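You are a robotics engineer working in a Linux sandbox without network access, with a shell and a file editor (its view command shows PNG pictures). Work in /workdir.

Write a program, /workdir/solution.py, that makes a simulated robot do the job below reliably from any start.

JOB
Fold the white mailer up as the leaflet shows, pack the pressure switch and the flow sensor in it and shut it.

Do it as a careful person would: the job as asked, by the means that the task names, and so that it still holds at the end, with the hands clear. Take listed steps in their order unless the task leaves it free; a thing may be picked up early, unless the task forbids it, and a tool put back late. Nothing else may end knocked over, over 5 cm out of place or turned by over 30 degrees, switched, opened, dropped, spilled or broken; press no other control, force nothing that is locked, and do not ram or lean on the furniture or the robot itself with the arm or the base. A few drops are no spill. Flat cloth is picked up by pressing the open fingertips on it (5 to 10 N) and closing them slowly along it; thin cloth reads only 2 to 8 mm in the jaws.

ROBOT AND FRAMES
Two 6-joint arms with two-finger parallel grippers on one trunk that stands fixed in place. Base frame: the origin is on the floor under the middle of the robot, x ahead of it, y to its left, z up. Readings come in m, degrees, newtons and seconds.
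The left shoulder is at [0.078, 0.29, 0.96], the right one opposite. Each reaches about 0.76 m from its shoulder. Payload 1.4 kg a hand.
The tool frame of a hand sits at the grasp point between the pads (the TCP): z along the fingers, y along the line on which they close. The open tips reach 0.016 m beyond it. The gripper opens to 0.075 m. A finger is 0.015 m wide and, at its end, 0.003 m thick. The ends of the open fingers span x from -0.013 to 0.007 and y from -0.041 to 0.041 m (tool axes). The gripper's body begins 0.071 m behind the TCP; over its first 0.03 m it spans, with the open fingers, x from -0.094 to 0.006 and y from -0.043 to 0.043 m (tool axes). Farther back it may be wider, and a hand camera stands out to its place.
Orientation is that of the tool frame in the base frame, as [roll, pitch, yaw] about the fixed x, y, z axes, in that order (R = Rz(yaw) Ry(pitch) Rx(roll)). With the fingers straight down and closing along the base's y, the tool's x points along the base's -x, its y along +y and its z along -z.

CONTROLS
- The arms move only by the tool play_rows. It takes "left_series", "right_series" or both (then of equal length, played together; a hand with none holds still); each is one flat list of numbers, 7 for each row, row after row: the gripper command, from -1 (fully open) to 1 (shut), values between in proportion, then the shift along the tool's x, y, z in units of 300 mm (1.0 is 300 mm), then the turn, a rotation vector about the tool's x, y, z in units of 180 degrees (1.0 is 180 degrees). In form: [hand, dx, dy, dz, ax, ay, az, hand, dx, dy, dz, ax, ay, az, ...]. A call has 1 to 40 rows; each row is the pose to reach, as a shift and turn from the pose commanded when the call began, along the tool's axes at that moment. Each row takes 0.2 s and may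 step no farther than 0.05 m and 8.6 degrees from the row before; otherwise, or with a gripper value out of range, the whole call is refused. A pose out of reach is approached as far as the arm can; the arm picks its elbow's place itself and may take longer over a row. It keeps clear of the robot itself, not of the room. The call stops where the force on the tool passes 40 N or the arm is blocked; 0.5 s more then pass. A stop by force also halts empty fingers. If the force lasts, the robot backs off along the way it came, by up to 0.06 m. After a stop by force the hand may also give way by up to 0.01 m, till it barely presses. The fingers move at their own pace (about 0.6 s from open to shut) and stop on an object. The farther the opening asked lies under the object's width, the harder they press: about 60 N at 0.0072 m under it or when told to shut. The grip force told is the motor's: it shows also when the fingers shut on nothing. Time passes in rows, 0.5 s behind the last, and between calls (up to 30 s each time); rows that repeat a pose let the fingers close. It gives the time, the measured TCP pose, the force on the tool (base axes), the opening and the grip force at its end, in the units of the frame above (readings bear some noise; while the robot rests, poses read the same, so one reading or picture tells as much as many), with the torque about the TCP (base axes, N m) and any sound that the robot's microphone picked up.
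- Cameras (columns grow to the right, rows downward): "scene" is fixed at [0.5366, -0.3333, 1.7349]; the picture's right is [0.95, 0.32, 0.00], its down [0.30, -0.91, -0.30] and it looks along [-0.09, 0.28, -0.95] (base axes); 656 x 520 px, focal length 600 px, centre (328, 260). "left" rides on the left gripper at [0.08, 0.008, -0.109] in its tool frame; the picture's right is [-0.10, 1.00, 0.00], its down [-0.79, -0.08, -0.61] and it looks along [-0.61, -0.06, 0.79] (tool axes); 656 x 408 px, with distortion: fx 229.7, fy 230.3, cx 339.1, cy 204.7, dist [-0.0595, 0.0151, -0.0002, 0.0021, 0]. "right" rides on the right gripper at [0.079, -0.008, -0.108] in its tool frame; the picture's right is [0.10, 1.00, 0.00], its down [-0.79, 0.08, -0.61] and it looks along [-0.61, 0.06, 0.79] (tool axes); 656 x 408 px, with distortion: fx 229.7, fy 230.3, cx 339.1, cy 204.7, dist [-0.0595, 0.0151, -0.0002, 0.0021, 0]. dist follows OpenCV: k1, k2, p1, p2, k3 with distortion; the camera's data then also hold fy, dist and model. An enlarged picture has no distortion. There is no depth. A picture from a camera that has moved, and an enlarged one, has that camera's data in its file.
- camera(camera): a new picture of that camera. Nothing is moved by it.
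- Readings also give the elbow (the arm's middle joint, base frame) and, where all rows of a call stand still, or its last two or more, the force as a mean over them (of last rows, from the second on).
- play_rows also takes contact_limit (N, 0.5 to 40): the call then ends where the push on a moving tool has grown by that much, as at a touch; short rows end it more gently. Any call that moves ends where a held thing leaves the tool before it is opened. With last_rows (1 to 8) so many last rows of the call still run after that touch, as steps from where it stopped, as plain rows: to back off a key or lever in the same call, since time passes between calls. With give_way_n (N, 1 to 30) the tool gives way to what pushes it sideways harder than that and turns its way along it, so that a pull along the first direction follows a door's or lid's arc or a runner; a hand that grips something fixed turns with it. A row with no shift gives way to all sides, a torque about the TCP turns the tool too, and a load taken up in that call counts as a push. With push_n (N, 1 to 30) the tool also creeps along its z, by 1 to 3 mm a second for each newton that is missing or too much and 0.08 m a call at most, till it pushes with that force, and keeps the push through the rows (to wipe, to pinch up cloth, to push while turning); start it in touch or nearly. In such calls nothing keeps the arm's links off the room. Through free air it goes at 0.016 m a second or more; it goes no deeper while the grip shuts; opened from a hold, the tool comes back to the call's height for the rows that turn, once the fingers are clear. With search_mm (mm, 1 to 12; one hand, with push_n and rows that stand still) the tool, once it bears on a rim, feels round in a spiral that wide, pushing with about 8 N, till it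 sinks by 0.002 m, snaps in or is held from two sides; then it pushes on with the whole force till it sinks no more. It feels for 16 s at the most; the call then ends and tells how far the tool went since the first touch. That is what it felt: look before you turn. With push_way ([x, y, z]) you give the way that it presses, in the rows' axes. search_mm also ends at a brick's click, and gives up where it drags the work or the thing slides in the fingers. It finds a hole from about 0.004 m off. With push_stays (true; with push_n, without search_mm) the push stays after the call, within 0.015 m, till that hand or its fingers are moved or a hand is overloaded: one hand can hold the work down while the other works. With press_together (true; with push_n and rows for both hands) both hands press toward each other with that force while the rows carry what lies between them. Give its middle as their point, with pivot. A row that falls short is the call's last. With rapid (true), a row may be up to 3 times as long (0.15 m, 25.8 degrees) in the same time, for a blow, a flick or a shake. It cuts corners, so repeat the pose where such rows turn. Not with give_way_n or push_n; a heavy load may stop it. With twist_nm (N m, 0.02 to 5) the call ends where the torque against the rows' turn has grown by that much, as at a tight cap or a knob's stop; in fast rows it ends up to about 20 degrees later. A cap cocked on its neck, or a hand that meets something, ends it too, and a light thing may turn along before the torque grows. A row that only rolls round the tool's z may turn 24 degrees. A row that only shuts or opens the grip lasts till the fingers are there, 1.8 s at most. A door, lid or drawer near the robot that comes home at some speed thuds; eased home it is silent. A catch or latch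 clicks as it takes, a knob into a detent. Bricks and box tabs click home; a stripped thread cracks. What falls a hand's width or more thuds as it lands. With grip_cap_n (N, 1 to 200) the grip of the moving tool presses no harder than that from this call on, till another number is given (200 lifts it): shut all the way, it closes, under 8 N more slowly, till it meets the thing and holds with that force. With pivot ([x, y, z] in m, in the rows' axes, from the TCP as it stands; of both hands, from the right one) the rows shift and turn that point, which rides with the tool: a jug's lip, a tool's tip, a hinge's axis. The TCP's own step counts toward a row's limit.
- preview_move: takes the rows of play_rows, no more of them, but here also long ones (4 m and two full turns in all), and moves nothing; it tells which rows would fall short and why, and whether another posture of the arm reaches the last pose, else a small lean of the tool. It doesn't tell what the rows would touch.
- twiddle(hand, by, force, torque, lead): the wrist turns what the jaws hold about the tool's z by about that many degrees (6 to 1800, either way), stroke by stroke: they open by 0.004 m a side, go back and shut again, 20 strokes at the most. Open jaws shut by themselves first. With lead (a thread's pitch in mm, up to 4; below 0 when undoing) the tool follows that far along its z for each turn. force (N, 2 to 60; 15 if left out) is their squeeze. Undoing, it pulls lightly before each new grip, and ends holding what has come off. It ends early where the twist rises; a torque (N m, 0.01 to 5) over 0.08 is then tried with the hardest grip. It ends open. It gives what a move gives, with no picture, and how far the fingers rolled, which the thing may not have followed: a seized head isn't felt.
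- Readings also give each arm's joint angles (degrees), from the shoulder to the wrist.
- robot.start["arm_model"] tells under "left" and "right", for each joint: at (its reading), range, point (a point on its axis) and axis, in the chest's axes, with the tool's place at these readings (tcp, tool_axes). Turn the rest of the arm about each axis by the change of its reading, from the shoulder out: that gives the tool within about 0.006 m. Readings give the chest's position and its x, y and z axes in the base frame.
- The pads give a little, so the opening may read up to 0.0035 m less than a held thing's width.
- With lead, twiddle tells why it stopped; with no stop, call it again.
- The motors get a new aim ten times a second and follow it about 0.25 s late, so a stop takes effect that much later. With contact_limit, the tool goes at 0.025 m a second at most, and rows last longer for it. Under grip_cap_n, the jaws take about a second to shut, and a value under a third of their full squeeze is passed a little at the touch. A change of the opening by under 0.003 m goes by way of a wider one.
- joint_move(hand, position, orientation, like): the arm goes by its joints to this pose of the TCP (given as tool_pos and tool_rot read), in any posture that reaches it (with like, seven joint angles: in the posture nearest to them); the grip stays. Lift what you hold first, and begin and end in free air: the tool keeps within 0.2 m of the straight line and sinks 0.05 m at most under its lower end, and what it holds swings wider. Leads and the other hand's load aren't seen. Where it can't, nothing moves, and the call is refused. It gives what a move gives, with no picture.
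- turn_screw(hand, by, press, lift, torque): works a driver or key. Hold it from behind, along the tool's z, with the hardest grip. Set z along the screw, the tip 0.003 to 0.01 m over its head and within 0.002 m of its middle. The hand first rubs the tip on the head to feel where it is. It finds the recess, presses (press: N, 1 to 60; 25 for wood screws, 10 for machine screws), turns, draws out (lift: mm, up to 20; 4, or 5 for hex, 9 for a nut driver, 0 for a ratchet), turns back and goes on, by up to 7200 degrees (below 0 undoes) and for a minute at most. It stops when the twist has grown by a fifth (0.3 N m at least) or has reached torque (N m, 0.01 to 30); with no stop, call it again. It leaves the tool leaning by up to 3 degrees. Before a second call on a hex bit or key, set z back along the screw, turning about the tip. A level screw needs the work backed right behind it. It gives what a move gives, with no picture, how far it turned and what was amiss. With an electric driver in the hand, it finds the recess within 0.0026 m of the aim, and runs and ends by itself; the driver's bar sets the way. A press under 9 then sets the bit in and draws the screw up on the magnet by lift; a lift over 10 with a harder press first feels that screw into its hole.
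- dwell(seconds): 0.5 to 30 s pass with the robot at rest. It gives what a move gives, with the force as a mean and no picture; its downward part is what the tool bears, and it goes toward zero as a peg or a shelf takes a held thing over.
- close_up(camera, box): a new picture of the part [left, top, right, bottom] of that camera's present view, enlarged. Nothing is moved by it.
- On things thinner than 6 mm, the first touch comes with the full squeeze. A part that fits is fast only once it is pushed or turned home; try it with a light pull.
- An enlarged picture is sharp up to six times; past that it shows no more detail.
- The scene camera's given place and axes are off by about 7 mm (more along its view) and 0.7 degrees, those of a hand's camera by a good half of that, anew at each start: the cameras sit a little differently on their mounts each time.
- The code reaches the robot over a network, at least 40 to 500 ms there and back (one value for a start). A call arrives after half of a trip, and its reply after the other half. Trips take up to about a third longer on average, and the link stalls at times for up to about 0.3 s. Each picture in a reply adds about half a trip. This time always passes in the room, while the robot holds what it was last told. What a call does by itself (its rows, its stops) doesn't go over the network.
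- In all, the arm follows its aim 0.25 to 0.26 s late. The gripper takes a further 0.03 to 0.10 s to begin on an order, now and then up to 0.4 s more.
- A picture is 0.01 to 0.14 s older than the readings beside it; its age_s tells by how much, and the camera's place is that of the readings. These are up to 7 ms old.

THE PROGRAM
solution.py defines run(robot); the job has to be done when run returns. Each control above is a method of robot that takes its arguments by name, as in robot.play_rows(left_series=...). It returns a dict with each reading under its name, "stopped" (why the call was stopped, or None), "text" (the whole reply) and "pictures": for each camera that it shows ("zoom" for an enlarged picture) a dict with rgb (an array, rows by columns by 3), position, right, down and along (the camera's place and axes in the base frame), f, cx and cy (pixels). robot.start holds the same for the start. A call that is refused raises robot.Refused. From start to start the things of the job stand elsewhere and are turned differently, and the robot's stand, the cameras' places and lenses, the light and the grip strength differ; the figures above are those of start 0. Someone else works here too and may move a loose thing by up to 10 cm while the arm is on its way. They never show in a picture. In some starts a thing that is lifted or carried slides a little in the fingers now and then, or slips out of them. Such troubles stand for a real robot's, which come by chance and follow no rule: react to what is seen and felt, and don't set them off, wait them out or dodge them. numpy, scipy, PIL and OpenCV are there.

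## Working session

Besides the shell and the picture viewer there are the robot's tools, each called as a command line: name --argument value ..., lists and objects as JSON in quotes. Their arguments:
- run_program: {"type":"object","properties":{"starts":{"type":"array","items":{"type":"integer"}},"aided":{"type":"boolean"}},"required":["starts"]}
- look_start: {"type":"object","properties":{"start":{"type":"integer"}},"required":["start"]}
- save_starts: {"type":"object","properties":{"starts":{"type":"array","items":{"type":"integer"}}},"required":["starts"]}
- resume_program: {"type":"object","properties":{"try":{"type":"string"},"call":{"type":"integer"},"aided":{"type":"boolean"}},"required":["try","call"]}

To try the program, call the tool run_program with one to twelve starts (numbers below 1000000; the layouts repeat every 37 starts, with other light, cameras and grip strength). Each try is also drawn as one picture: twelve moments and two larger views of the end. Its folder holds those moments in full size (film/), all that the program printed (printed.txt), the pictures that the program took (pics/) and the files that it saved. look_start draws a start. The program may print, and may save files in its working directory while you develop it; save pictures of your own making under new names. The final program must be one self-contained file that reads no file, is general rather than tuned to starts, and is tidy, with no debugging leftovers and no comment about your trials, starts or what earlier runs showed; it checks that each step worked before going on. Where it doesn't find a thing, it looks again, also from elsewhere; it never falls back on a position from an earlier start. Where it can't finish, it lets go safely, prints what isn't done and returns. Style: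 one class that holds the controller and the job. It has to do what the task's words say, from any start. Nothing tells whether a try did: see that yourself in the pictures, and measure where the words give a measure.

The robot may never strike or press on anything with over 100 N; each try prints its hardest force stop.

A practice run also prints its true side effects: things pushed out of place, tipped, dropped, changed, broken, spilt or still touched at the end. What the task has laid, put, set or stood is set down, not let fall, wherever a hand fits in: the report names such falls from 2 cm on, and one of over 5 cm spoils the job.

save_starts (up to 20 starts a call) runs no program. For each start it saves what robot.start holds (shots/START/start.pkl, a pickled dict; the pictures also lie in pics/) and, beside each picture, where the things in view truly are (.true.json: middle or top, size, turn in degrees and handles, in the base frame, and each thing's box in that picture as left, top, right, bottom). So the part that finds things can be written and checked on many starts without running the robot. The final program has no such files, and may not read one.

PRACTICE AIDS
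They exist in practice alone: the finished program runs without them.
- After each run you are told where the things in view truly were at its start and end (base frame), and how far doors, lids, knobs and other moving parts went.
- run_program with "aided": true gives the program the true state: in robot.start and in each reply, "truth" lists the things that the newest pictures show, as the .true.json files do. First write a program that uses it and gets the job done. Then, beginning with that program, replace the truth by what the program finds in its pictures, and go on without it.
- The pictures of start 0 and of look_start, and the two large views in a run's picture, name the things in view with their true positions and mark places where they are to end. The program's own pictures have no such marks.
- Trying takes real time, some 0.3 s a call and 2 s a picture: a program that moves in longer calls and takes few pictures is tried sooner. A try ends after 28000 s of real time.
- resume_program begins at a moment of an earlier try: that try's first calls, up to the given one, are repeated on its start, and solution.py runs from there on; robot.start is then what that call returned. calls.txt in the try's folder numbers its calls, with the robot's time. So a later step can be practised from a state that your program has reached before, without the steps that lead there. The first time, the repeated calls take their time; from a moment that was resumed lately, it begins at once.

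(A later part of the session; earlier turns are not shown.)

View /workdir/v/m0.png

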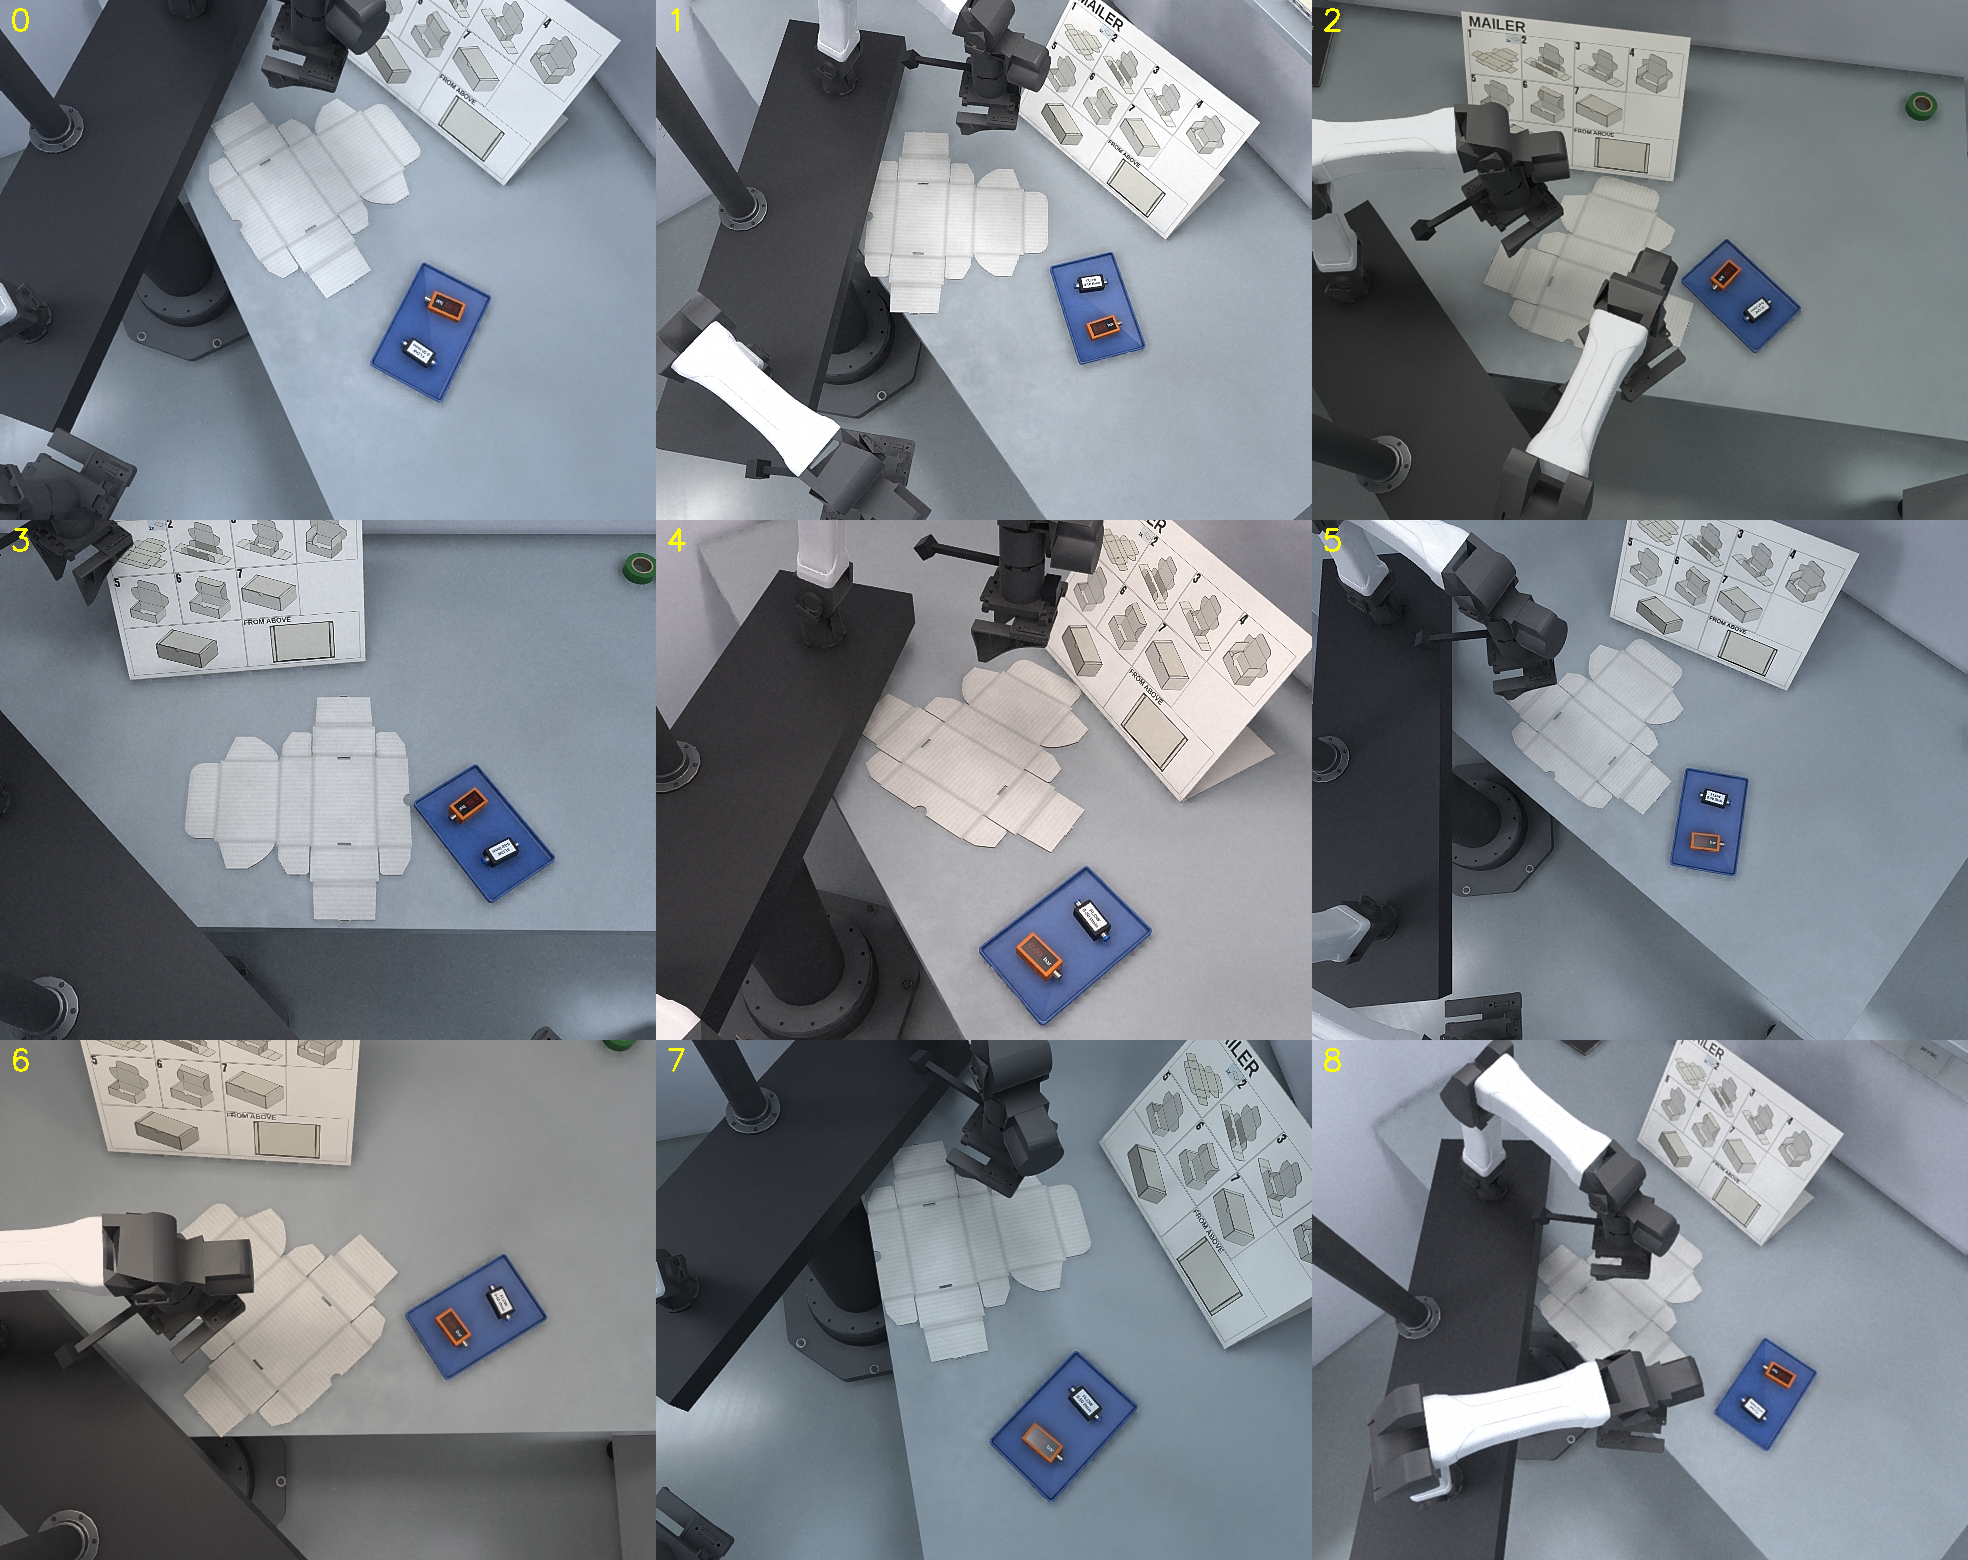

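View /workdir/v/m1.png

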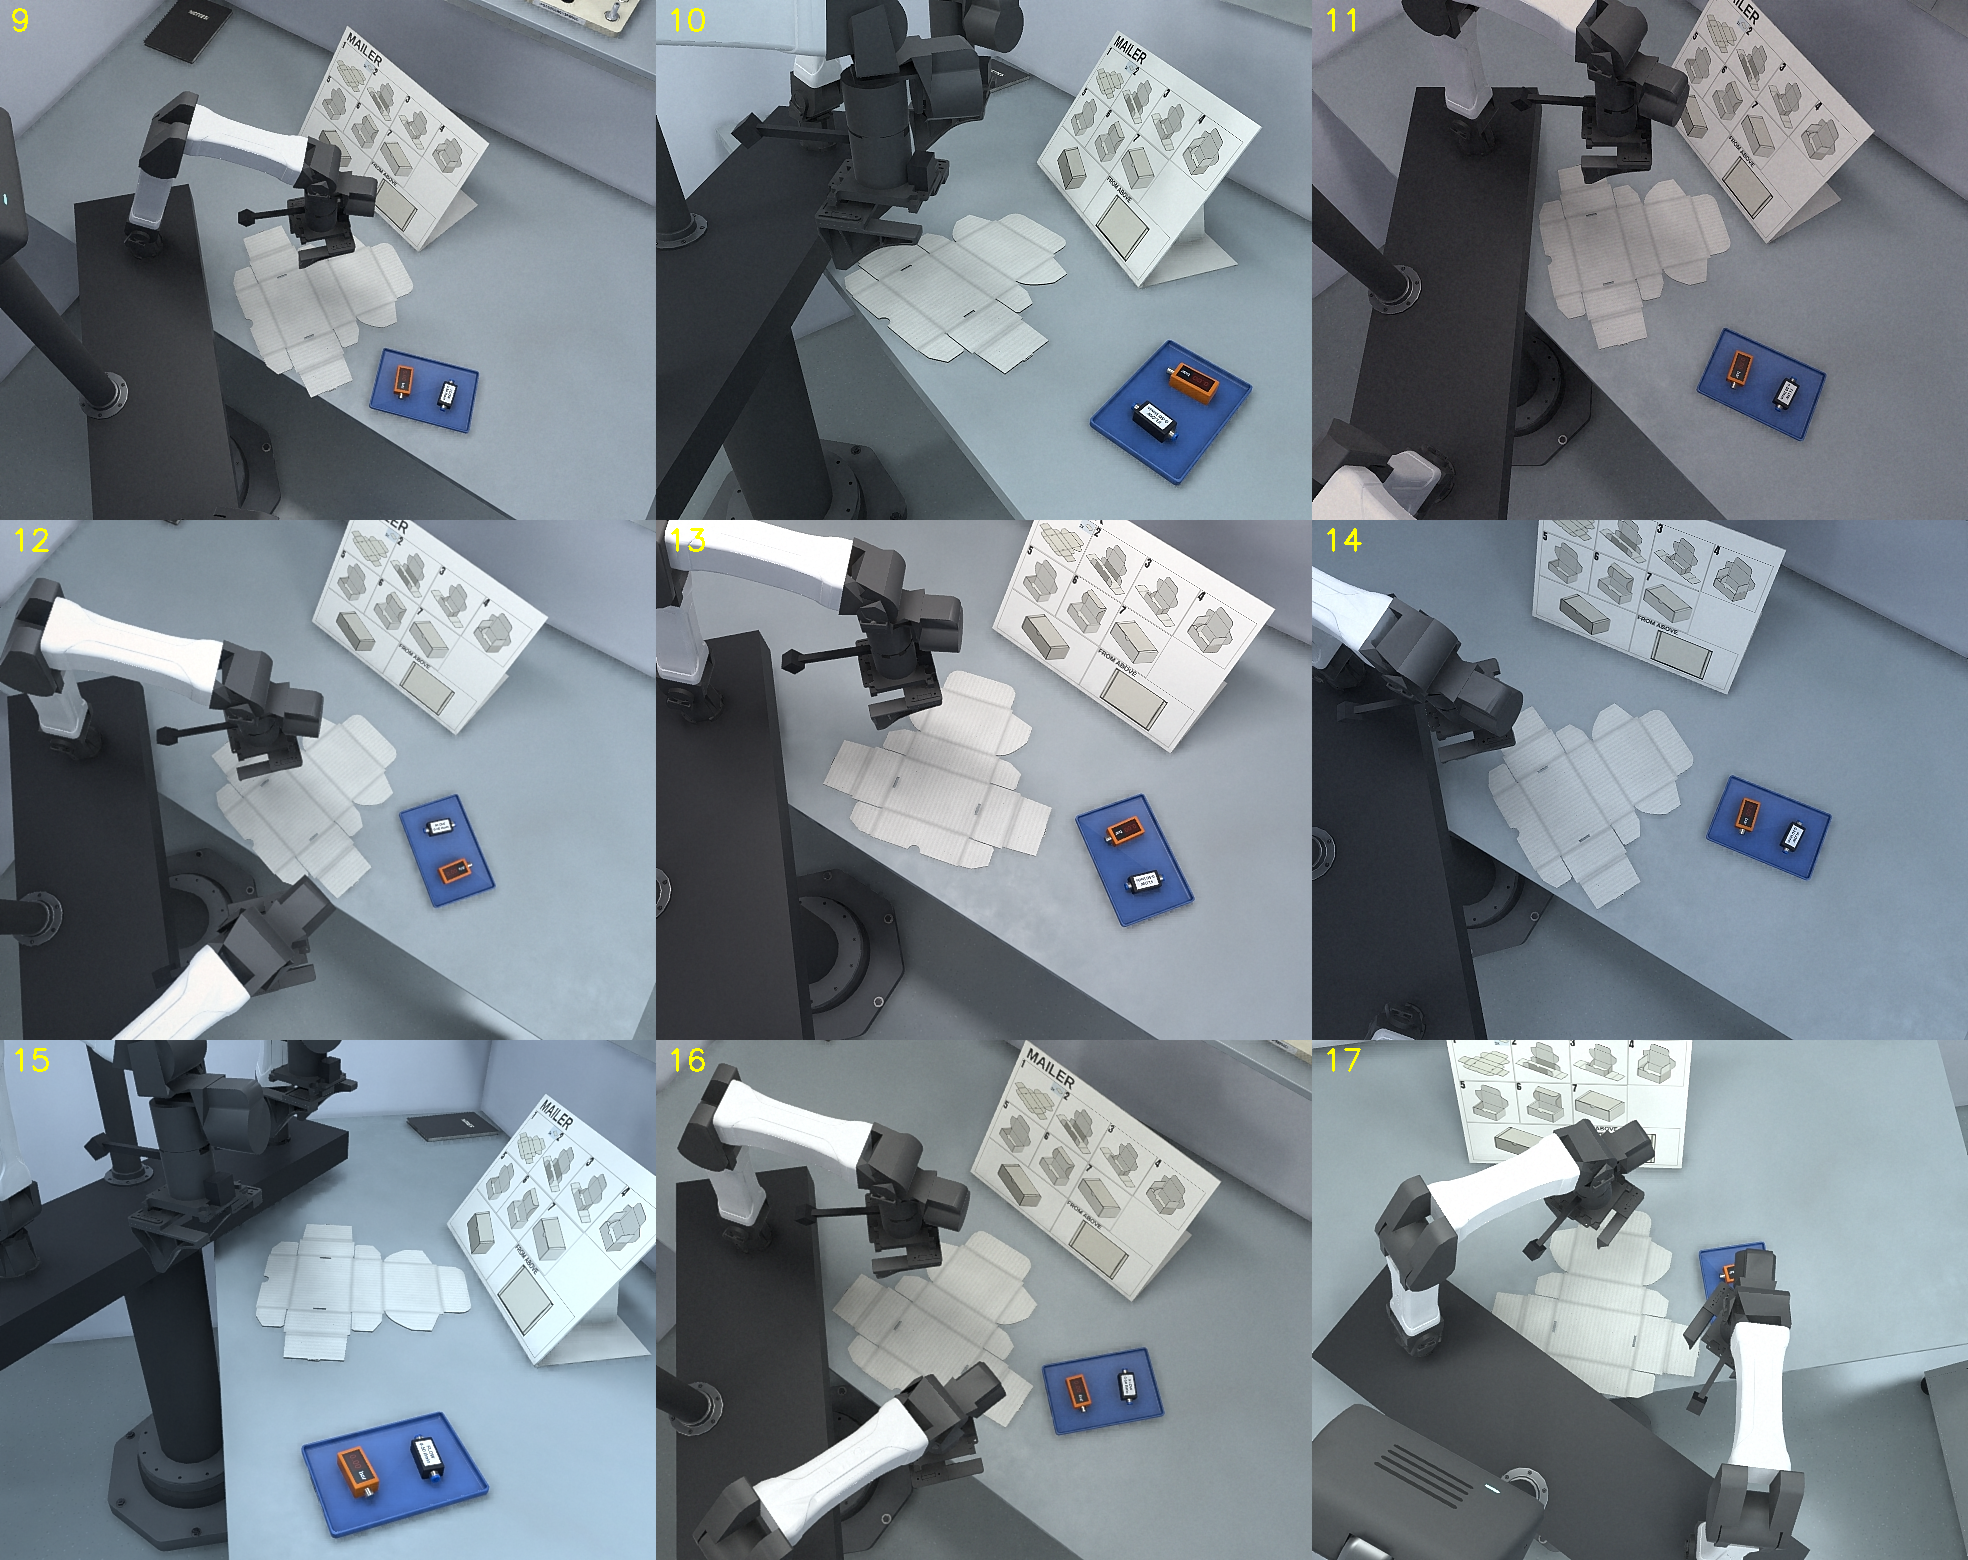

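View /workdir/v/m2.png

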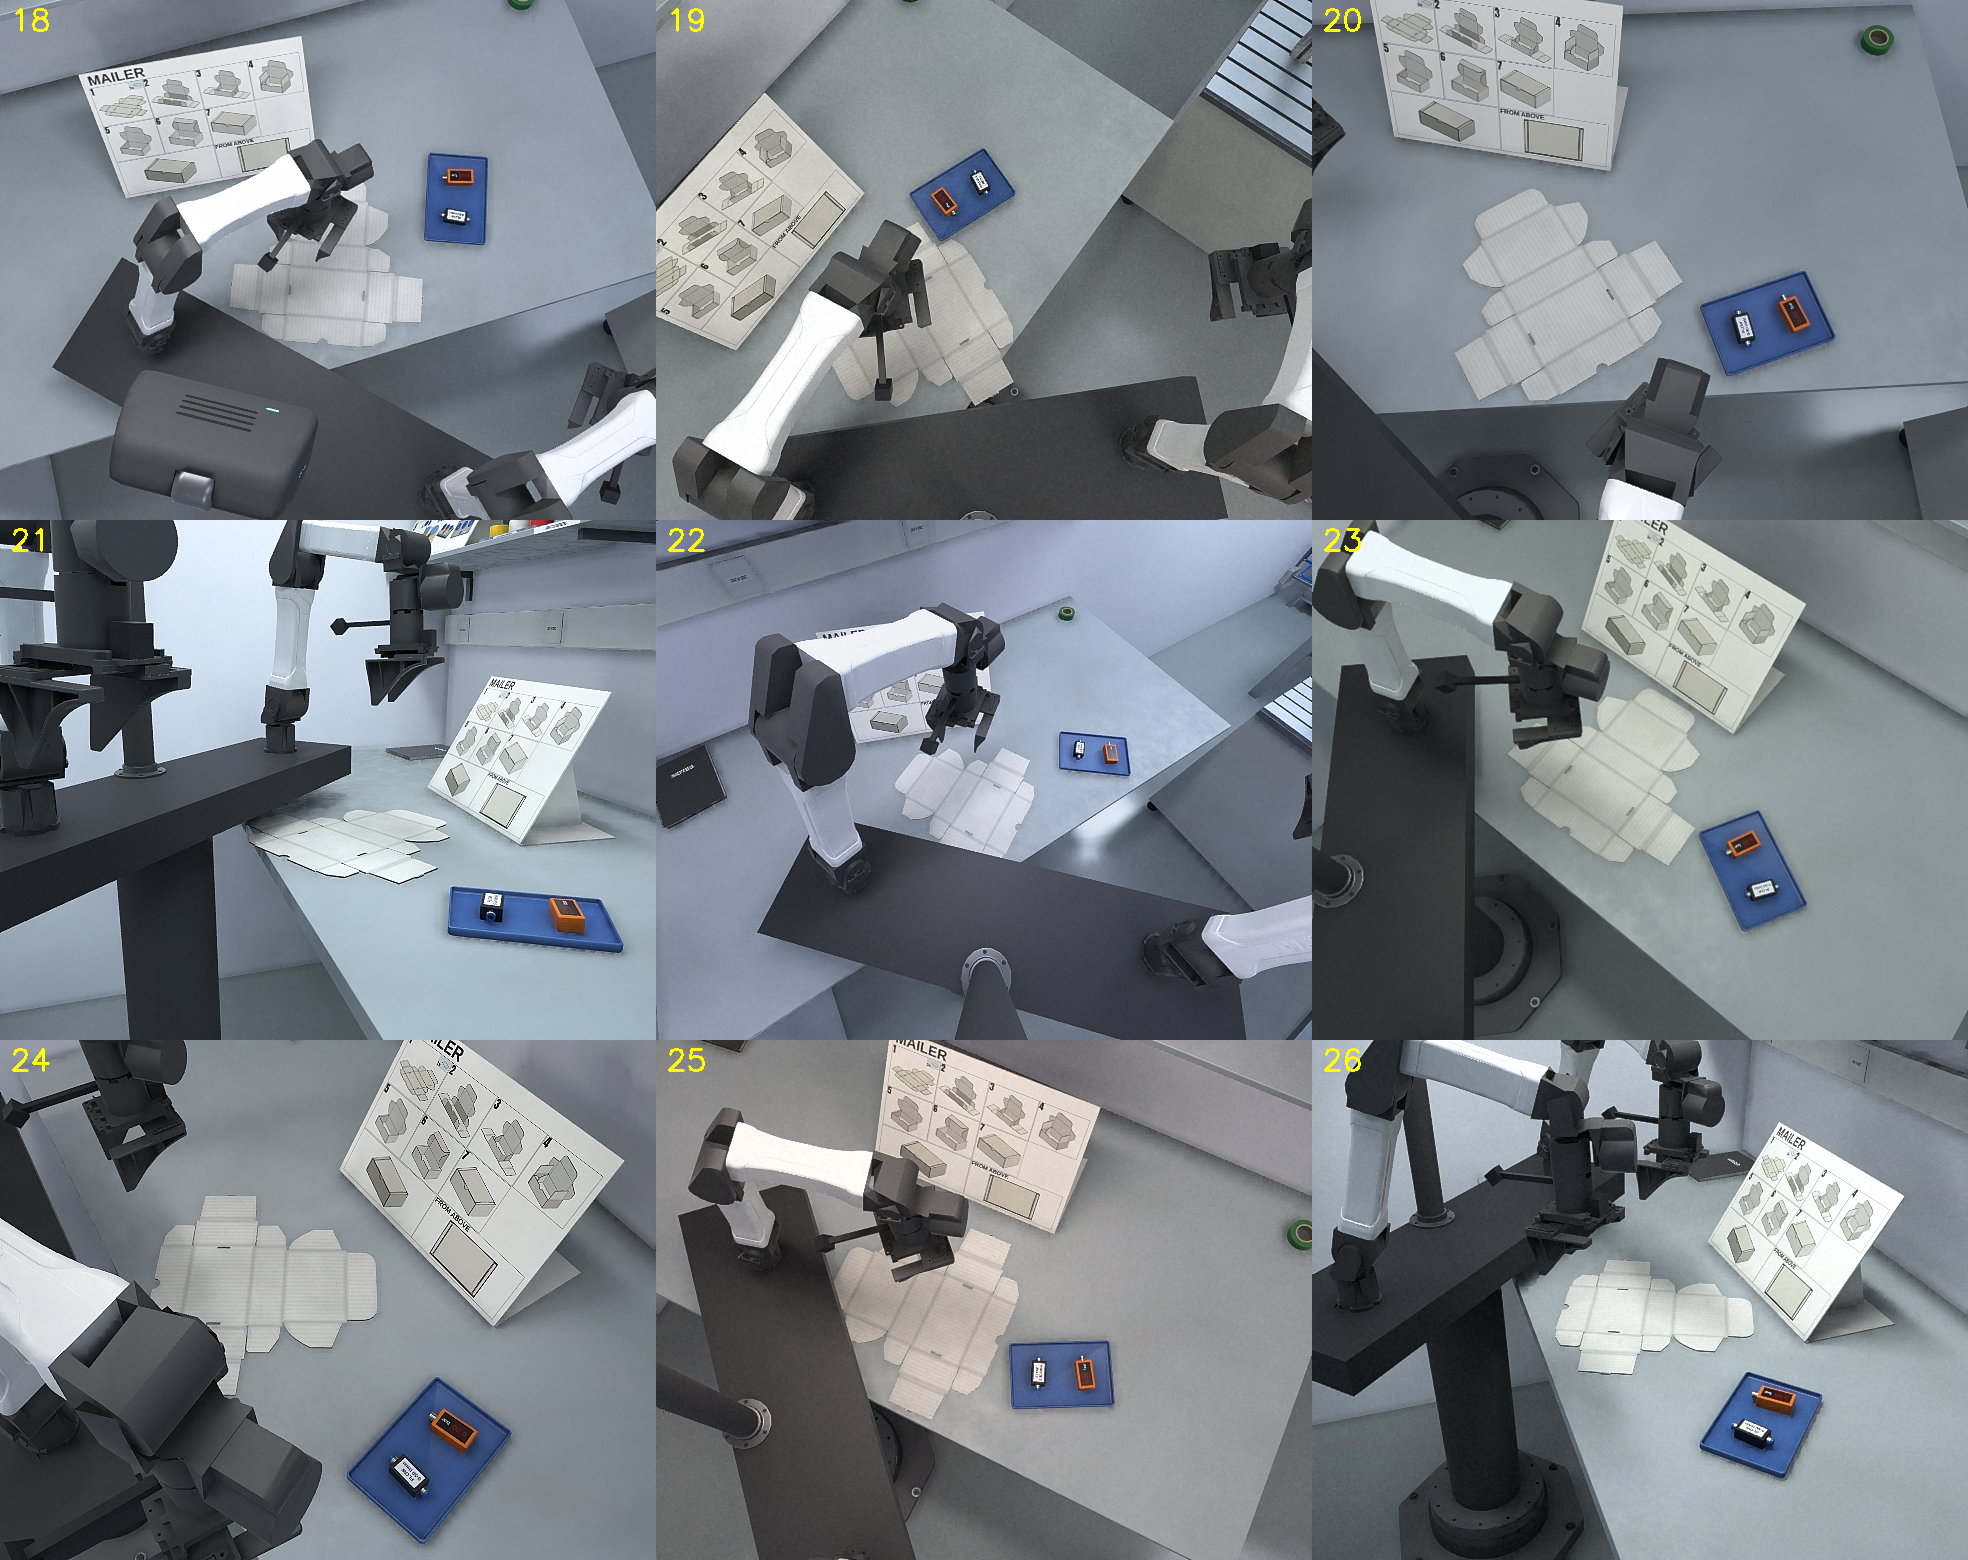

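View /workdir/v/m3.png

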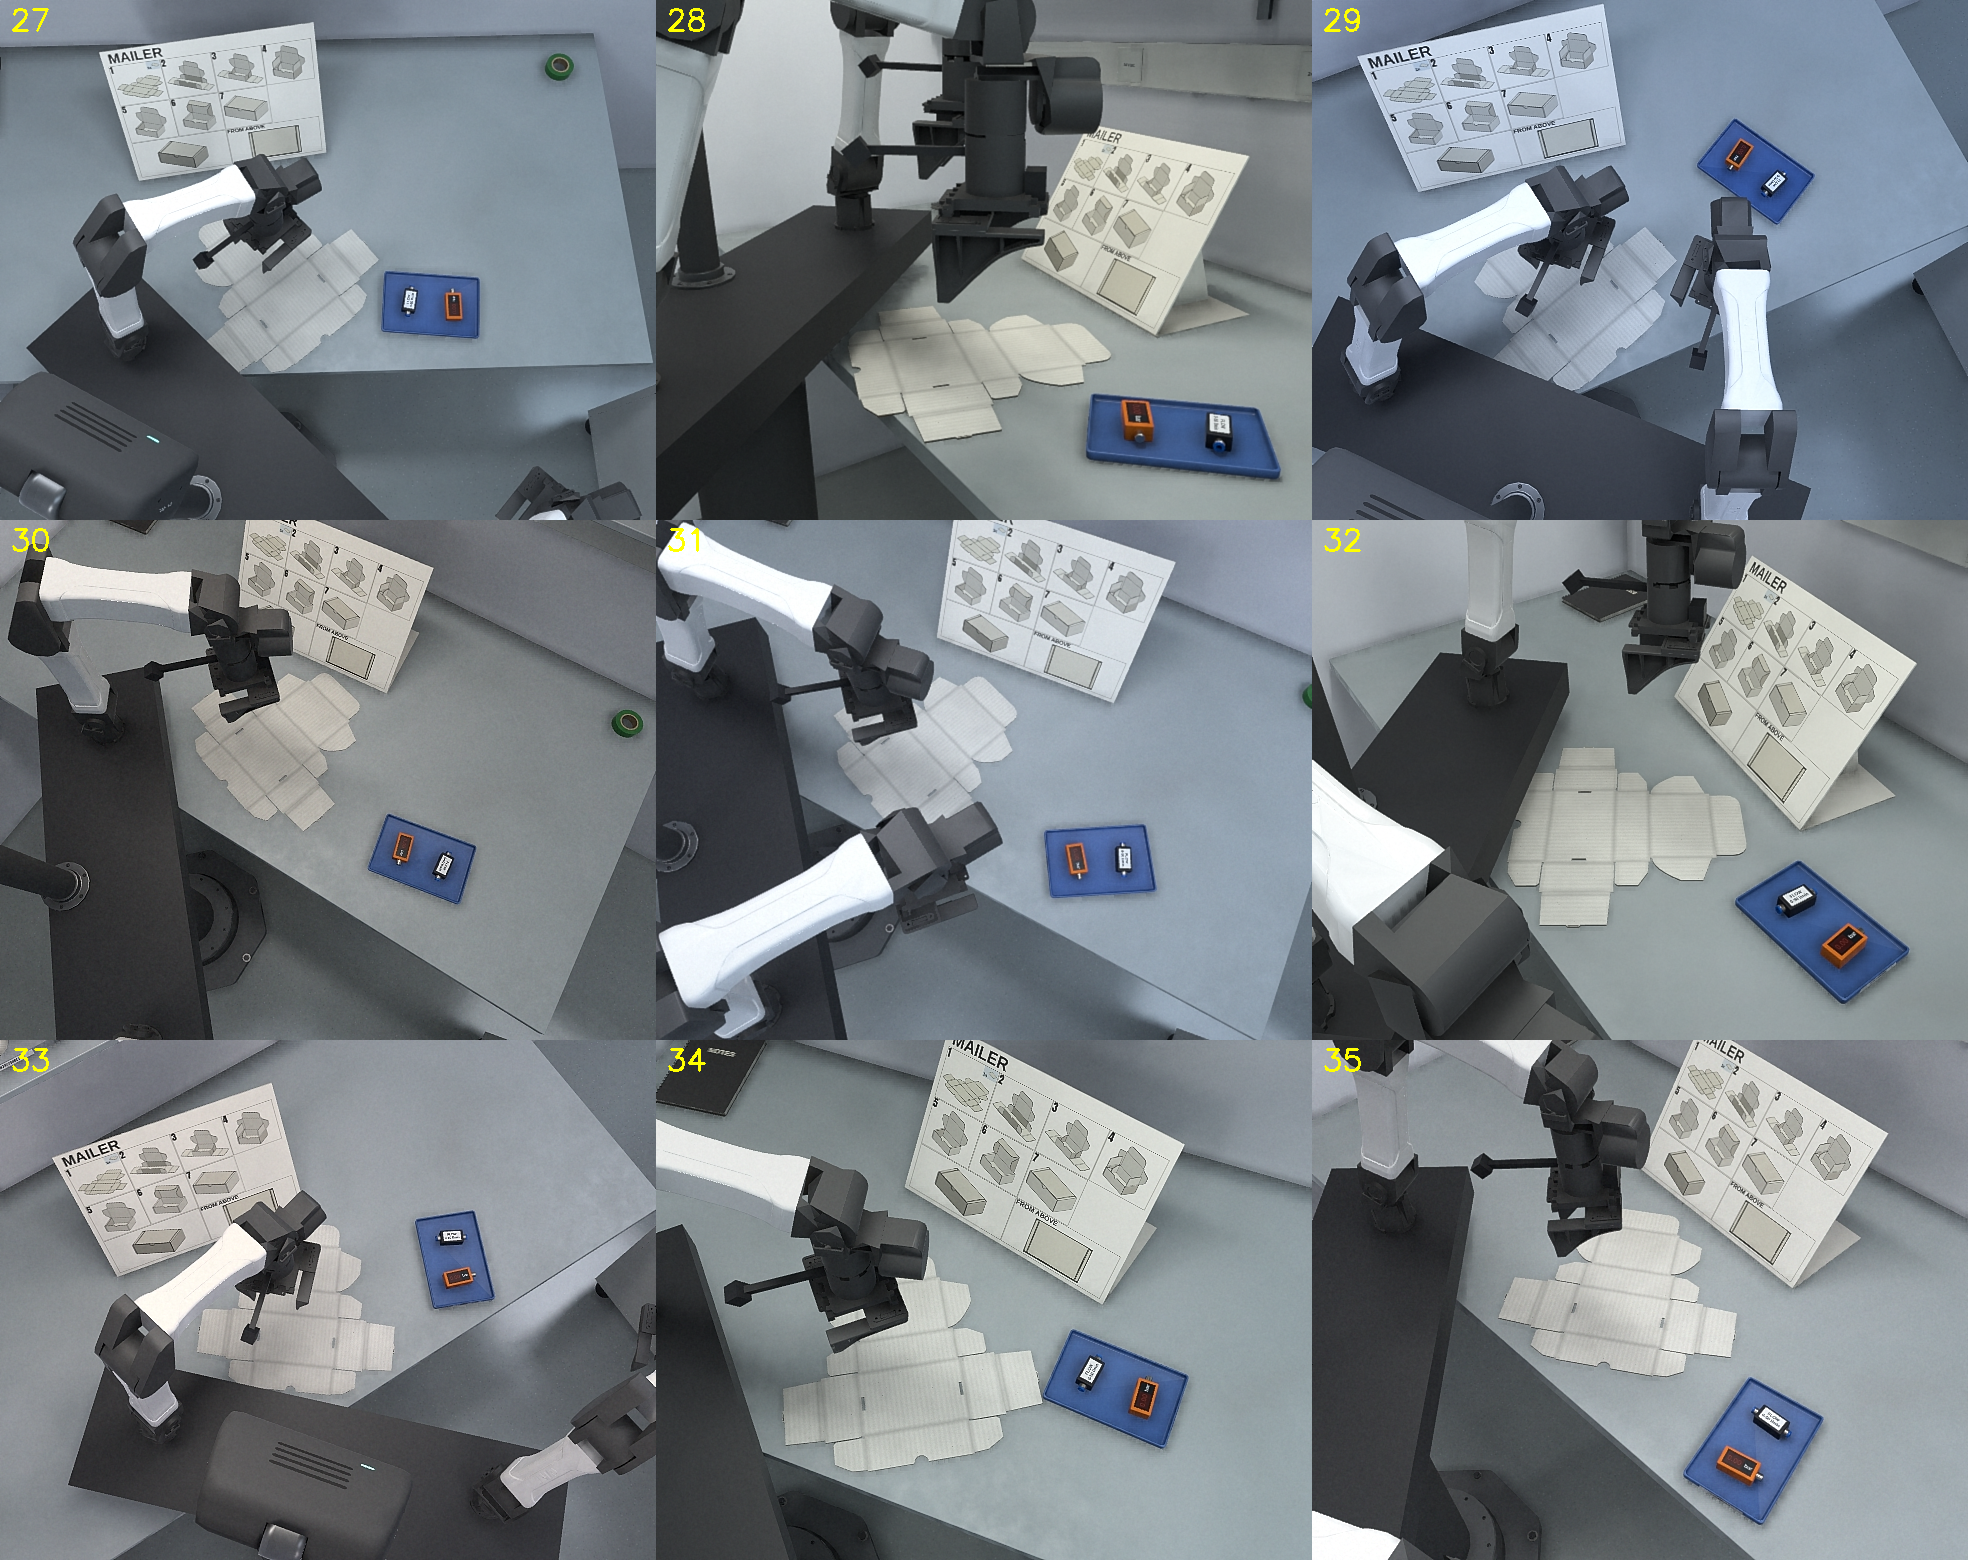

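```bash
cd /workdir && cat > solution.py <<'EOF'
import numpy as np, json, time
def run(robot):
    print([m for m in dir(robot) if not m.startswith('_')])
    print(json.dumps(robot.start.get('truth')))
    for box in ([240,0,540,270],[270,10,410,120],[390,50,530,170],[260,60,400,170],[340,110,480,260],[240,110,380,220],[110,200,410,440],[270,290,400,400]):
        r=robot.close_up(camera='scene',box=box)
        print(r['text'], {k:(v if k!='rgb' else v.shape) for k,v in r['pictures']['zoom'].items()})
    r=robot.play_rows(left_series=sum([[-1,0,0.05*i,0,0,0,0] for i in range(1,15)],[]))
    print(r['text'], r['pictures'].keys())
    print(json.dumps(r.get('truth')))
    r=robot.camera(camera='scene')
    print(r['text'], r['pictures'].keys())
    print(json.dumps(r.get('truth')))
    for box in ([110,200,410,440],[270,290,400,400],[120,320,250,440],[150,200,330,340]):
        r=robot.close_up(camera='scene',box=box)
EOF
```

```text
(no output)
```

run_program --starts '[34]' --aided true

```text
start 34: the program ran to its end; ended at 13 s after 14 calls; force stops 0; side effects: none; picture: runs/003_start34/film.png
truly, at the start (base frame, m): white mailer middle [0.393, 0.06, 0.741], turned -15.0 degrees; pressure switch middle [0.72, -0.094, 0.754], turned 45.0 degrees; white mailer inside top [0.394, 0.064, 0.743], turned -15.0 degrees; flow sensor middle [0.662, -0.025, 0.754], turned 35.0 degrees; white mailer left back ear middle [0.314, 0.161, 0.741], turned to 0.0 degrees (shut 90.0, open 0.0); white mailer left outer wall middle [0.286, 0.088, 0.741], turned to -0.0 degrees (shut 90.0, open 0.0); white mailer left wall top middle [0.256, 0.096, 0.741], turned to -0.0 degrees (shut 90.0, open 0.0); white mailer left inner wall middle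 [0.227, 0.104, 0.741], turned to -0.0 degrees (shut 90.0, open 0.0); white mailer back wall middle [0.414, 0.136, 0.741], turned to -0.0 degrees (shut 90.0, open 0.0); white mailer left lid wing middle [0.345, 0.235, 0.741], turned to 0.0 degrees (shut 90.0, open 0.0); white mailer left front ear middle [0.274, 0.011, 0.741], turned to -0.0 degrees (shut 90.0, open 0.0); white mailer lid middle [0.433, 0.211, 0.741], turned to -0.0 degrees (shut 90.0, open 0.0); white mailer front wall middle [0.373, -0.016, 0.741], turned to 0.0 degrees (shut 90.0, open 0.0); white mailer right back ear middle [0.512, 0.108, 0.741], turned to 0.0 degrees (shut 90.0, open 0.0); white mailer right outer wall middle [0.501, 0.031, 0.741], turned to -0.0 degrees (shut 90.0, open 0.0); white mailer tuck flap middle [0.452, 0.282, 0.741], turned to -0.0 degrees (shut 90.0, open 0.0)
truly, at the end (base frame, m): white mailer middle [0.393, 0.06, 0.741], turned -15.0 degrees; pressure switch middle [0.72, -0.094, 0.754], turned 45.0 degrees; white mailer inside top [0.394, 0.064, 0.743], turned -15.0 degrees; flow sensor middle [0.662, -0.025, 0.754], turned 35.0 degrees; white mailer left lid wing middle [0.345, 0.235, 0.741], turned to 0.0 degrees (shut 90.0, open 0.0); white mailer tuck flap middle [0.452, 0.282, 0.741], turned to -0.0 degrees (shut 90.0, open 0.0); white mailer left back ear middle [0.314, 0.161, 0.741], turned to 0.0 degrees (shut 90.0, open 0.0); white mailer lid middle [0.433, 0.211, 0.741], turned to -0.0 degrees (shut 90.0, open 0.0); white mailer back wall middle [0.414, 0.136, 0.741], turned to -0.0 degrees (shut 90.0, open 0.0); white mailer left wall top middle [0.256, 0.096, 0.741], turned to -0.0 degrees (shut 90.0, open 0.0); white mailer left inner wall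 middle [0.227, 0.104, 0.741], turned to -0.0 degrees (shut 90.0, open 0.0); white mailer left outer wall middle [0.286, 0.088, 0.741], turned to -0.0 degrees (shut 90.0, open 0.0); white mailer right lid wing middle [0.522, 0.188, 0.741], turned to 0.0 degrees (shut 90.0, open 0.0); white mailer right back ear middle [0.512, 0.108, 0.741], turned to 0.0 degrees (shut 90.0, open 0.0); white mailer left front ear middle [0.274, 0.011, 0.741], turned to -0.0 degrees (shut 90.0, open 0.0); white mailer front wall middle [0.373, -0.016, 0.741], turned to 0.0 degrees (shut 90.0, open 0.0)
truly, parts that move: white mailer left back ear turns from 90 (shut) to 0 (open) degrees: 0 at the start, 0 to 0 on the way, 0 at the end; white mailer left outer wall turns from 90 (shut) to 0 (open) degrees: -0 at the start, -0 to -0 on the way, -0 at the end; white mailer left wall top turns from 90 (shut) to 0 (open) degrees: -0 at the start, -0 to -0 on the way, -0 at the end; white mailer left inner wall turns from 90 (shut) to 0 (open) degrees: -0 at the start, -0 to -0 on the way, -0 at the end; white mailer back wall turns from 90 (shut) to 0 (open) degrees: -0 at the start, -0 to -0 on the way, -0 at the end; white mailer left lid wing turns from 90 (shut) to 0 (open) degrees: 0 at the start, 0 to 0 on the way, 0 at the end; white mailer left front ear turns from 90 (shut) to 0 (open) degrees: -0 at the start, -0 to -0 on the way, -0 at the end; white mailer lid turns from 90 (shut) to 0 (open) degrees: -0 at the start, -0 to -0 on the way, -0 at the end
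name": "white mailer left lid wing", "centre": [0.345, 0.235, 0.741], "handles": [[0.33, 0.25, 0.741]], "moves": "turns", "axis": [0.26, 0.97, 0.0], "pivot": [0.363, 0.228, 0.741], "now": 0.0, "shut_open": [90.0, 0.0]}, {"name": "white mailer tuck flap", "centre": [0.452, 0.282, 0.741], "handles": [[0.457, 0.298, 0.741]], "moves": "turns", "axis": [0.97, -0.26, 0.0], "pivot": [0.446, 0.259, 0.741], "now": -0.0, "shut_open": [90.0, 0.0]}, {"name": "white mailer left back ear", "centre": [0.314, 0.161, 0.741], "handles": [[0.297, 0.162, 0.741]], "moves": "turns", "axis": [0.26, 0.97, 0.0], "pivot": [0.337, 0.157, 0.741], "now": 0.0, "shut_open": [90.0, 0.0]}, {"name": "white mailer lid", "centre": [0.433, 0.211, 0.741], "moves": "turns", "axis": [0.97, -0.26, 0.0], "pivot": [0.421, 0.163, 0.741], "now": -0.0, "shut_open": [90.0, 0.0]}, {"name": "white mailer back wall", "centre": [0.414, 0.136, 0.741], "moves": "turns", "axis": [0.97, -0.26, 0.0], "pivot": [0.407, 0.11, 0.741], "now": -0.0, "shut_open": [90.0, 0.0]}, {"name": "white mailer left wall top", "centre": [0.256, 0.096, 0.741], "moves": "turns", "axis": [0.26, 0.97, 0.0], "pivot": [0.26, 0.095, 0.741], "now": -0.0, "shut_open": [90.0, 0.0]}, {"name": "white mailer left inner wall", "centre": [0.227, 0.104, 0.741], "handles": [[0.209, 0.109, 0.741]], "moves": "turns", "axis": [0.26, 0.97, 0.0], "pivot": [0.253, 0.097, 0.741], "now": -0.0, "shut_open": [90.0, 0.0]}, {"name": "white mailer left outer wall", "centre": [0.286, 0.088, 0.741], "moves": "turns", "axis": [0.26, 0.97, 0.0], "pivot": [0.313, 0.081, 0.741], "now": -0.0, "shut_open": [90.0, 0.0]}, {"name": "white mailer right lid wing", "centre": [0.522, 0.188, 0.741], "handles": [[0.543, 0.193, 0.741]], "moves": "turns", "axis": [-0.26, -0.97, 0.0], "pivot":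 [0.503, 0.191, 0.741], "now": 0.0, "shut_open": [90.0, 0.0]}, {"name": "white mailer right back ear", "centre": [0.512, 0.108, 0.741], "handles": [[0.528, 0.1, 0.741]], "moves": "turns", "axis": [-0.26, -0.97, 0.0], "pivot": [0.491, 0.116, 0.741], "now": 0.0, "shut_open": [90.0, 0.0]}, {"name": "white mailer left front ear", "centre": [0.274, 0.011, 0.741], "handles": [[0.259, 0.019, 0.741]], "moves": "turns", "axis": [0.26, 0.97, 0.0], "pivot": [0.296, 0.003, 0.741], "now": -0.0, "shut_open": [90.0, 0.0]}, {"name": "white mailer front wall", "centre": [0.373, -0.016, 0.741], "moves": "turns", "axis": [-0.97, 0.26, 0.0], "pivot": [0.38, 0.01, 0.741], "now": 0.0, "shut_open": [90.0, 0.0]}]
```

```bash
cd /workdir; ls runs/003_start34 runs/003_start34/*/; cut -c1-600 runs/003_start34/printed.txt | head -80; cat runs/003_start34/calls.txt
```

```text
runs/003_start34:
calls.txt
film
film.png
pics
printed.txt
solution.py

runs/003_start34/film/:
00_0s.png
01_0s.png
02_5s.png
03_5s.png
04_5s.png
05_5s.png
06_10s.png
07_10s.png
08_10s.png
09_10s.png
10_13s.png
11_13s.png

runs/003_start34/pics/:
000_left.json
000_left.png
000_right.json
000_right.png
000_scene.json
000_scene.png
001_zoom.json
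001_zoom.png
002_zoom.json
002_zoom.png
003_zoom.json
003_zoom.png
004_zoom.json
004_zoom.png
005_zoom.json
005_zoom.png
006_zoom.json
006_zoom.png
007_zoom.json
007_zoom.png
008_zoom.json
008_zoom.png
011_scene.json
011_scene.png
012_zoom.json
012_zoom.png
013_zoom.json
013_zoom.png
014_zoom.json
014_zoom.png
015_zoom.json
015_zoom.png
['Refused', 'start']
[{"name": "white mailer", "centre": [0.393, 0.06, 0.741], "size": [0.166, 0.103, 0.003], "yaw": -15.0, "tilt": 0, "foot_top_z": [0.74, 0.743]}, {"name": "pressure switch", "centre": [0.72, -0.094, 0.754], "size": [0.066, 0.032, 0.021], "yaw": 45.0, "tilt": 0, "foot_top_z": [0.744, 0.765]}, {"name": "white mailer inside", "top": [0.394, 0.064, 0.743], "size": [0.122, 0.076], "yaw": -15.0}, {"name": "flow sensor", "centre": [0.662, -0.025, 0.754], "size": [0.066, 0.028, 0.02], "yaw": 35.0, "tilt": 0, "foot_top_z": [0.744, 0.764]}, {"name": "white mailer left back ear", "centre": [0.314, 0.161, 0
1.93 times; it has an f, cx and cy of its own {'position': array([ 0.3107, -0.3462,  1.7908]), 'right': array([ 0.9073, -0.4206,  0.    ]), 'down': array([-0.3719, -0.8021, -0.4672]), 'along': array([ 0.1965,  0.4239, -0.8841]), 'f': 1375.8, 'cx': 208.6, 'cy': 500.7, 'age_s': 0.058, 'rgb': (520, 656, 3)}
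4.69 times; it has an f, cx and cy of its own {'position': array([ 0.3107, -0.3462,  1.7908]), 'right': array([ 0.9073, -0.4206,  0.    ]), 'down': array([-0.3719, -0.8021, -0.4672]), 'along': array([ 0.1965,  0.4239, -0.8841]), 'f': 3347.2, 'cx': 271.8, 'cy': 1173.7, 'age_s': 0.081, 'rgb': (520, 656, 3)}
4.33 times; it has an f, cx and cy of its own {'position': array([ 0.3107, -0.3462,  1.7908]), 'right': array([ 0.9073, -0.4206,  0.    ]), 'down': array([-0.3719, -0.8021, -0.4672]), 'along': array([ 0.1965,  0.4239, -0.8841]), 'f': 3095.5, 'cx': -244.0, 'cy': 910.0, 'age_s': 0.06, 'rgb': (520, 656, 3)}
4.69 times; it has an f, cx and cy of its own {'position': array([ 0.3107, -0.3462,  1.7908]), 'right': array([ 0.9073, -0.4206,  0.    ]), 'down': array([-0.3719, -0.8021, -0.4672]), 'along': array([ 0.1965,  0.4239, -0.8841]), 'f': 3347.2, 'cx': 318.6, 'cy': 939.4, 'age_s': 0.057, 'rgb': (520, 656, 3)}
3.47 times; it has an f, cx and cy of its own {'position': array([ 0.3107, -0.3462,  1.7908]), 'right': array([ 0.9073, -0.4206,  0.    ]), 'down': array([-0.3719, -0.8021, -0.4672]), 'along': array([ 0.1965,  0.4239, -0.8841]), 'f': 2476.4, 'cx': 43.7, 'cy': 520.0, 'age_s': 0.069, 'rgb': (520, 656, 3)}
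4.69 times; it has an f, cx and cy of its own {'position': array([ 0.3107, -0.3462,  1.7908]), 'right': array([ 0.9073, -0.4206,  0.    ]), 'down': array([-0.3719, -0.8021, -0.4672]), 'along': array([ 0.1965,  0.4239, -0.8841]), 'f': 3347.2, 'cx': 412.3, 'cy': 705.1, 'age_s': 0.075, 'rgb': (520, 656, 3)}
2.17 times; it has an f, cx and cy of its own {'position': array([ 0.3107, -0.3462,  1.7908]), 'right': array([ 0.9073, -0.4206,  0.    ]), 'down': array([-0.3719, -0.8021, -0.4672]), 'along': array([ 0.1965,  0.4239, -0.8841]), 'f': 1547.7, 'cx': 475.3, 'cy': 130.0, 'age_s': 0.052, 'rgb': (520, 656, 3)}
4.73 times; it has an f, cx and cy of its own {'position': array([ 0.3107, -0.3462,  1.7908]), 'right': array([ 0.9073, -0.4206,  0.    ]), 'down': array([-0.3719, -0.8021, -0.4672]), 'along': array([ 0.1965,  0.4239, -0.8841]), 'f': 3376.9, 'cx': 294.9, 'cy': -141.8, 'age_s': 0.054, 'rgb': (520, 656, 3)}
time_s: 9.3
left_tool_pos: [0.3141, 0.3279, 0.9522]
left_tool_rot: [179.5, 0.1, -180.0]
left_ft_force: [1.3, -0.1, 0.6]
left_wrist_torque: [0.0, 0.05, 0.03]
left_opening: 0.0749
left_grip_force: 0.1
left_joint angles: [-5.1, 6.2, 0.0, 104.4, 69.3, 90.5, -5.1]
left_elbow: [0.108, 0.3041, 1.222]
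right_tool_pos: [0.3324, -0.5174, 0.9532]
right_tool_rot: [-179.4, 0.1, 179.8]
right_ft_force: [0.1, 0.2, 0.3]
right_wrist_torque: [0.01, -0.03, 0.03]
right_opening: 0.0749
right_grip_force: 0.0
right_joint angles: [-34.3, 24.6, 0.0, 80.6, 74.3, 90.5, -34.1]
right_elbow: [0.1669, -0.373, 1.2001]
left joints allow a turn about the tool's z of: [120.0, -130.0]
chest position: [0.0001, -0.0001, 0.96]
chest axes: [[1.0, 0.0, 0.0], [0.0, 1.0, 0.0], [0.0, 0.0, 1.0]] dict_keys([])
[{"name": "white mailer", "centre": [0.393, 0.06, 0.741], "size": [0.166, 0.103, 0.003], "yaw": -15.0, "tilt": 0, "foot_top_z": [0.74, 0.743]}, {"name": "pressure switch", "centre": [0.72, -0.094, 0.754], "size": [0.066, 0.032, 0.021], "yaw": 45.0, "tilt": 0, "foot_top_z": [0.744, 0.765]}, {"name": "white mailer inside", "top": [0.394, 0.064, 0.743], "size": [0.122, 0.076], "yaw": -15.0}, {"name": "flow sensor", "centre": [0.662, -0.025, 0.754], "size": [0.066, 0.028, 0.02], "yaw": 35.0, "tilt": 0, "foot_top_z": [0.744, 0.764]}, {"name": "white mailer left lid wing", "centre": [0.345, 0.235, 0
taken dict_keys(['scene'])
[{"name": "white mailer", "centre": [0.393, 0.06, 0.741], "size": [0.166, 0.103, 0.003], "yaw": -15.0, "tilt": 0, "foot_top_z": [0.74, 0.743]}, {"name": "pressure switch", "centre": [0.72, -0.094, 0.754], "size": [0.066, 0.032, 0.021], "yaw": 45.0, "tilt": 0, "foot_top_z": [0.744, 0.765]}, {"name": "white mailer inside", "top": [0.394, 0.064, 0.743], "size": [0.122, 0.076], "yaw": -15.0}, {"name": "flow sensor", "centre": [0.662, -0.025, 0.754], "size": [0.066, 0.028, 0.02], "yaw": 35.0, "tilt": 0, "foot_top_z": [0.744, 0.764]}, {"name": "white mailer left lid wing", "centre": [0.345, 0.235, 0
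1 0.3 s close_up
2 1.0 s close_up
3 1.7 s close_up
4 2.5 s close_up
5 3.1 s close_up
6 3.9 s close_up
7 4.6 s close_up
8 5.3 s close_up
9 9.3 s play_rows
10 9.7 s camera
11 10.5 s close_up
12 11.2 s close_up
13 11.9 s close_up
14 12.6 s close_up
```

```bash
cd /workdir && cat > mont.py <<'EOF'
import sys,cv2,numpy as np
def mont(out,files,cols=2,scale=1.0):
    ims=[cv2.imread(f) if isinstance(f,str) else f for f in files]
    h=max(i.shape[0] for i in ims); w=max(i.shape[1] for i in ims)
    rows=(len(ims)+cols-1)//cols
    M=np.zeros((rows*h,cols*w,3),np.uint8)
    for k,im in enumerate(ims):
        im=im.copy()
        if isinstance(files[k],str): cv2.putText(im,files[k].split('/')[-1][:-4],(5,18),0,0.6,(0,255,255),1)
        M[k//cols*h:k//cols*h+im.shape[0],k%cols*w:k%cols*w+im.shape[1]]=im
    if scale!=1: M=cv2.resize(M,None,fx=scale,fy=scale,interpolation=cv2.INTER_AREA if scale<1 else cv2.INTER_CUBIC)
    cv2.imwrite(out,M)
if __name__=='__main__':
    mont('/workdir/v/a.png',sys.argv[3:],int(sys.argv[1]),float(sys.argv[2]))
EOF
P=runs/003_start34/pics; python3 mont.py 3 1 $P/001_zoom.png $P/002_zoom.png $P/003_zoom.png $P/004_zoom.png $P/005_zoom.png $P/006_zoom.png; cp v/a.png v/b.png; python3 mont.py 2 1 $P/01[2-5]_zoom.png
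```

```text
(no output)
```

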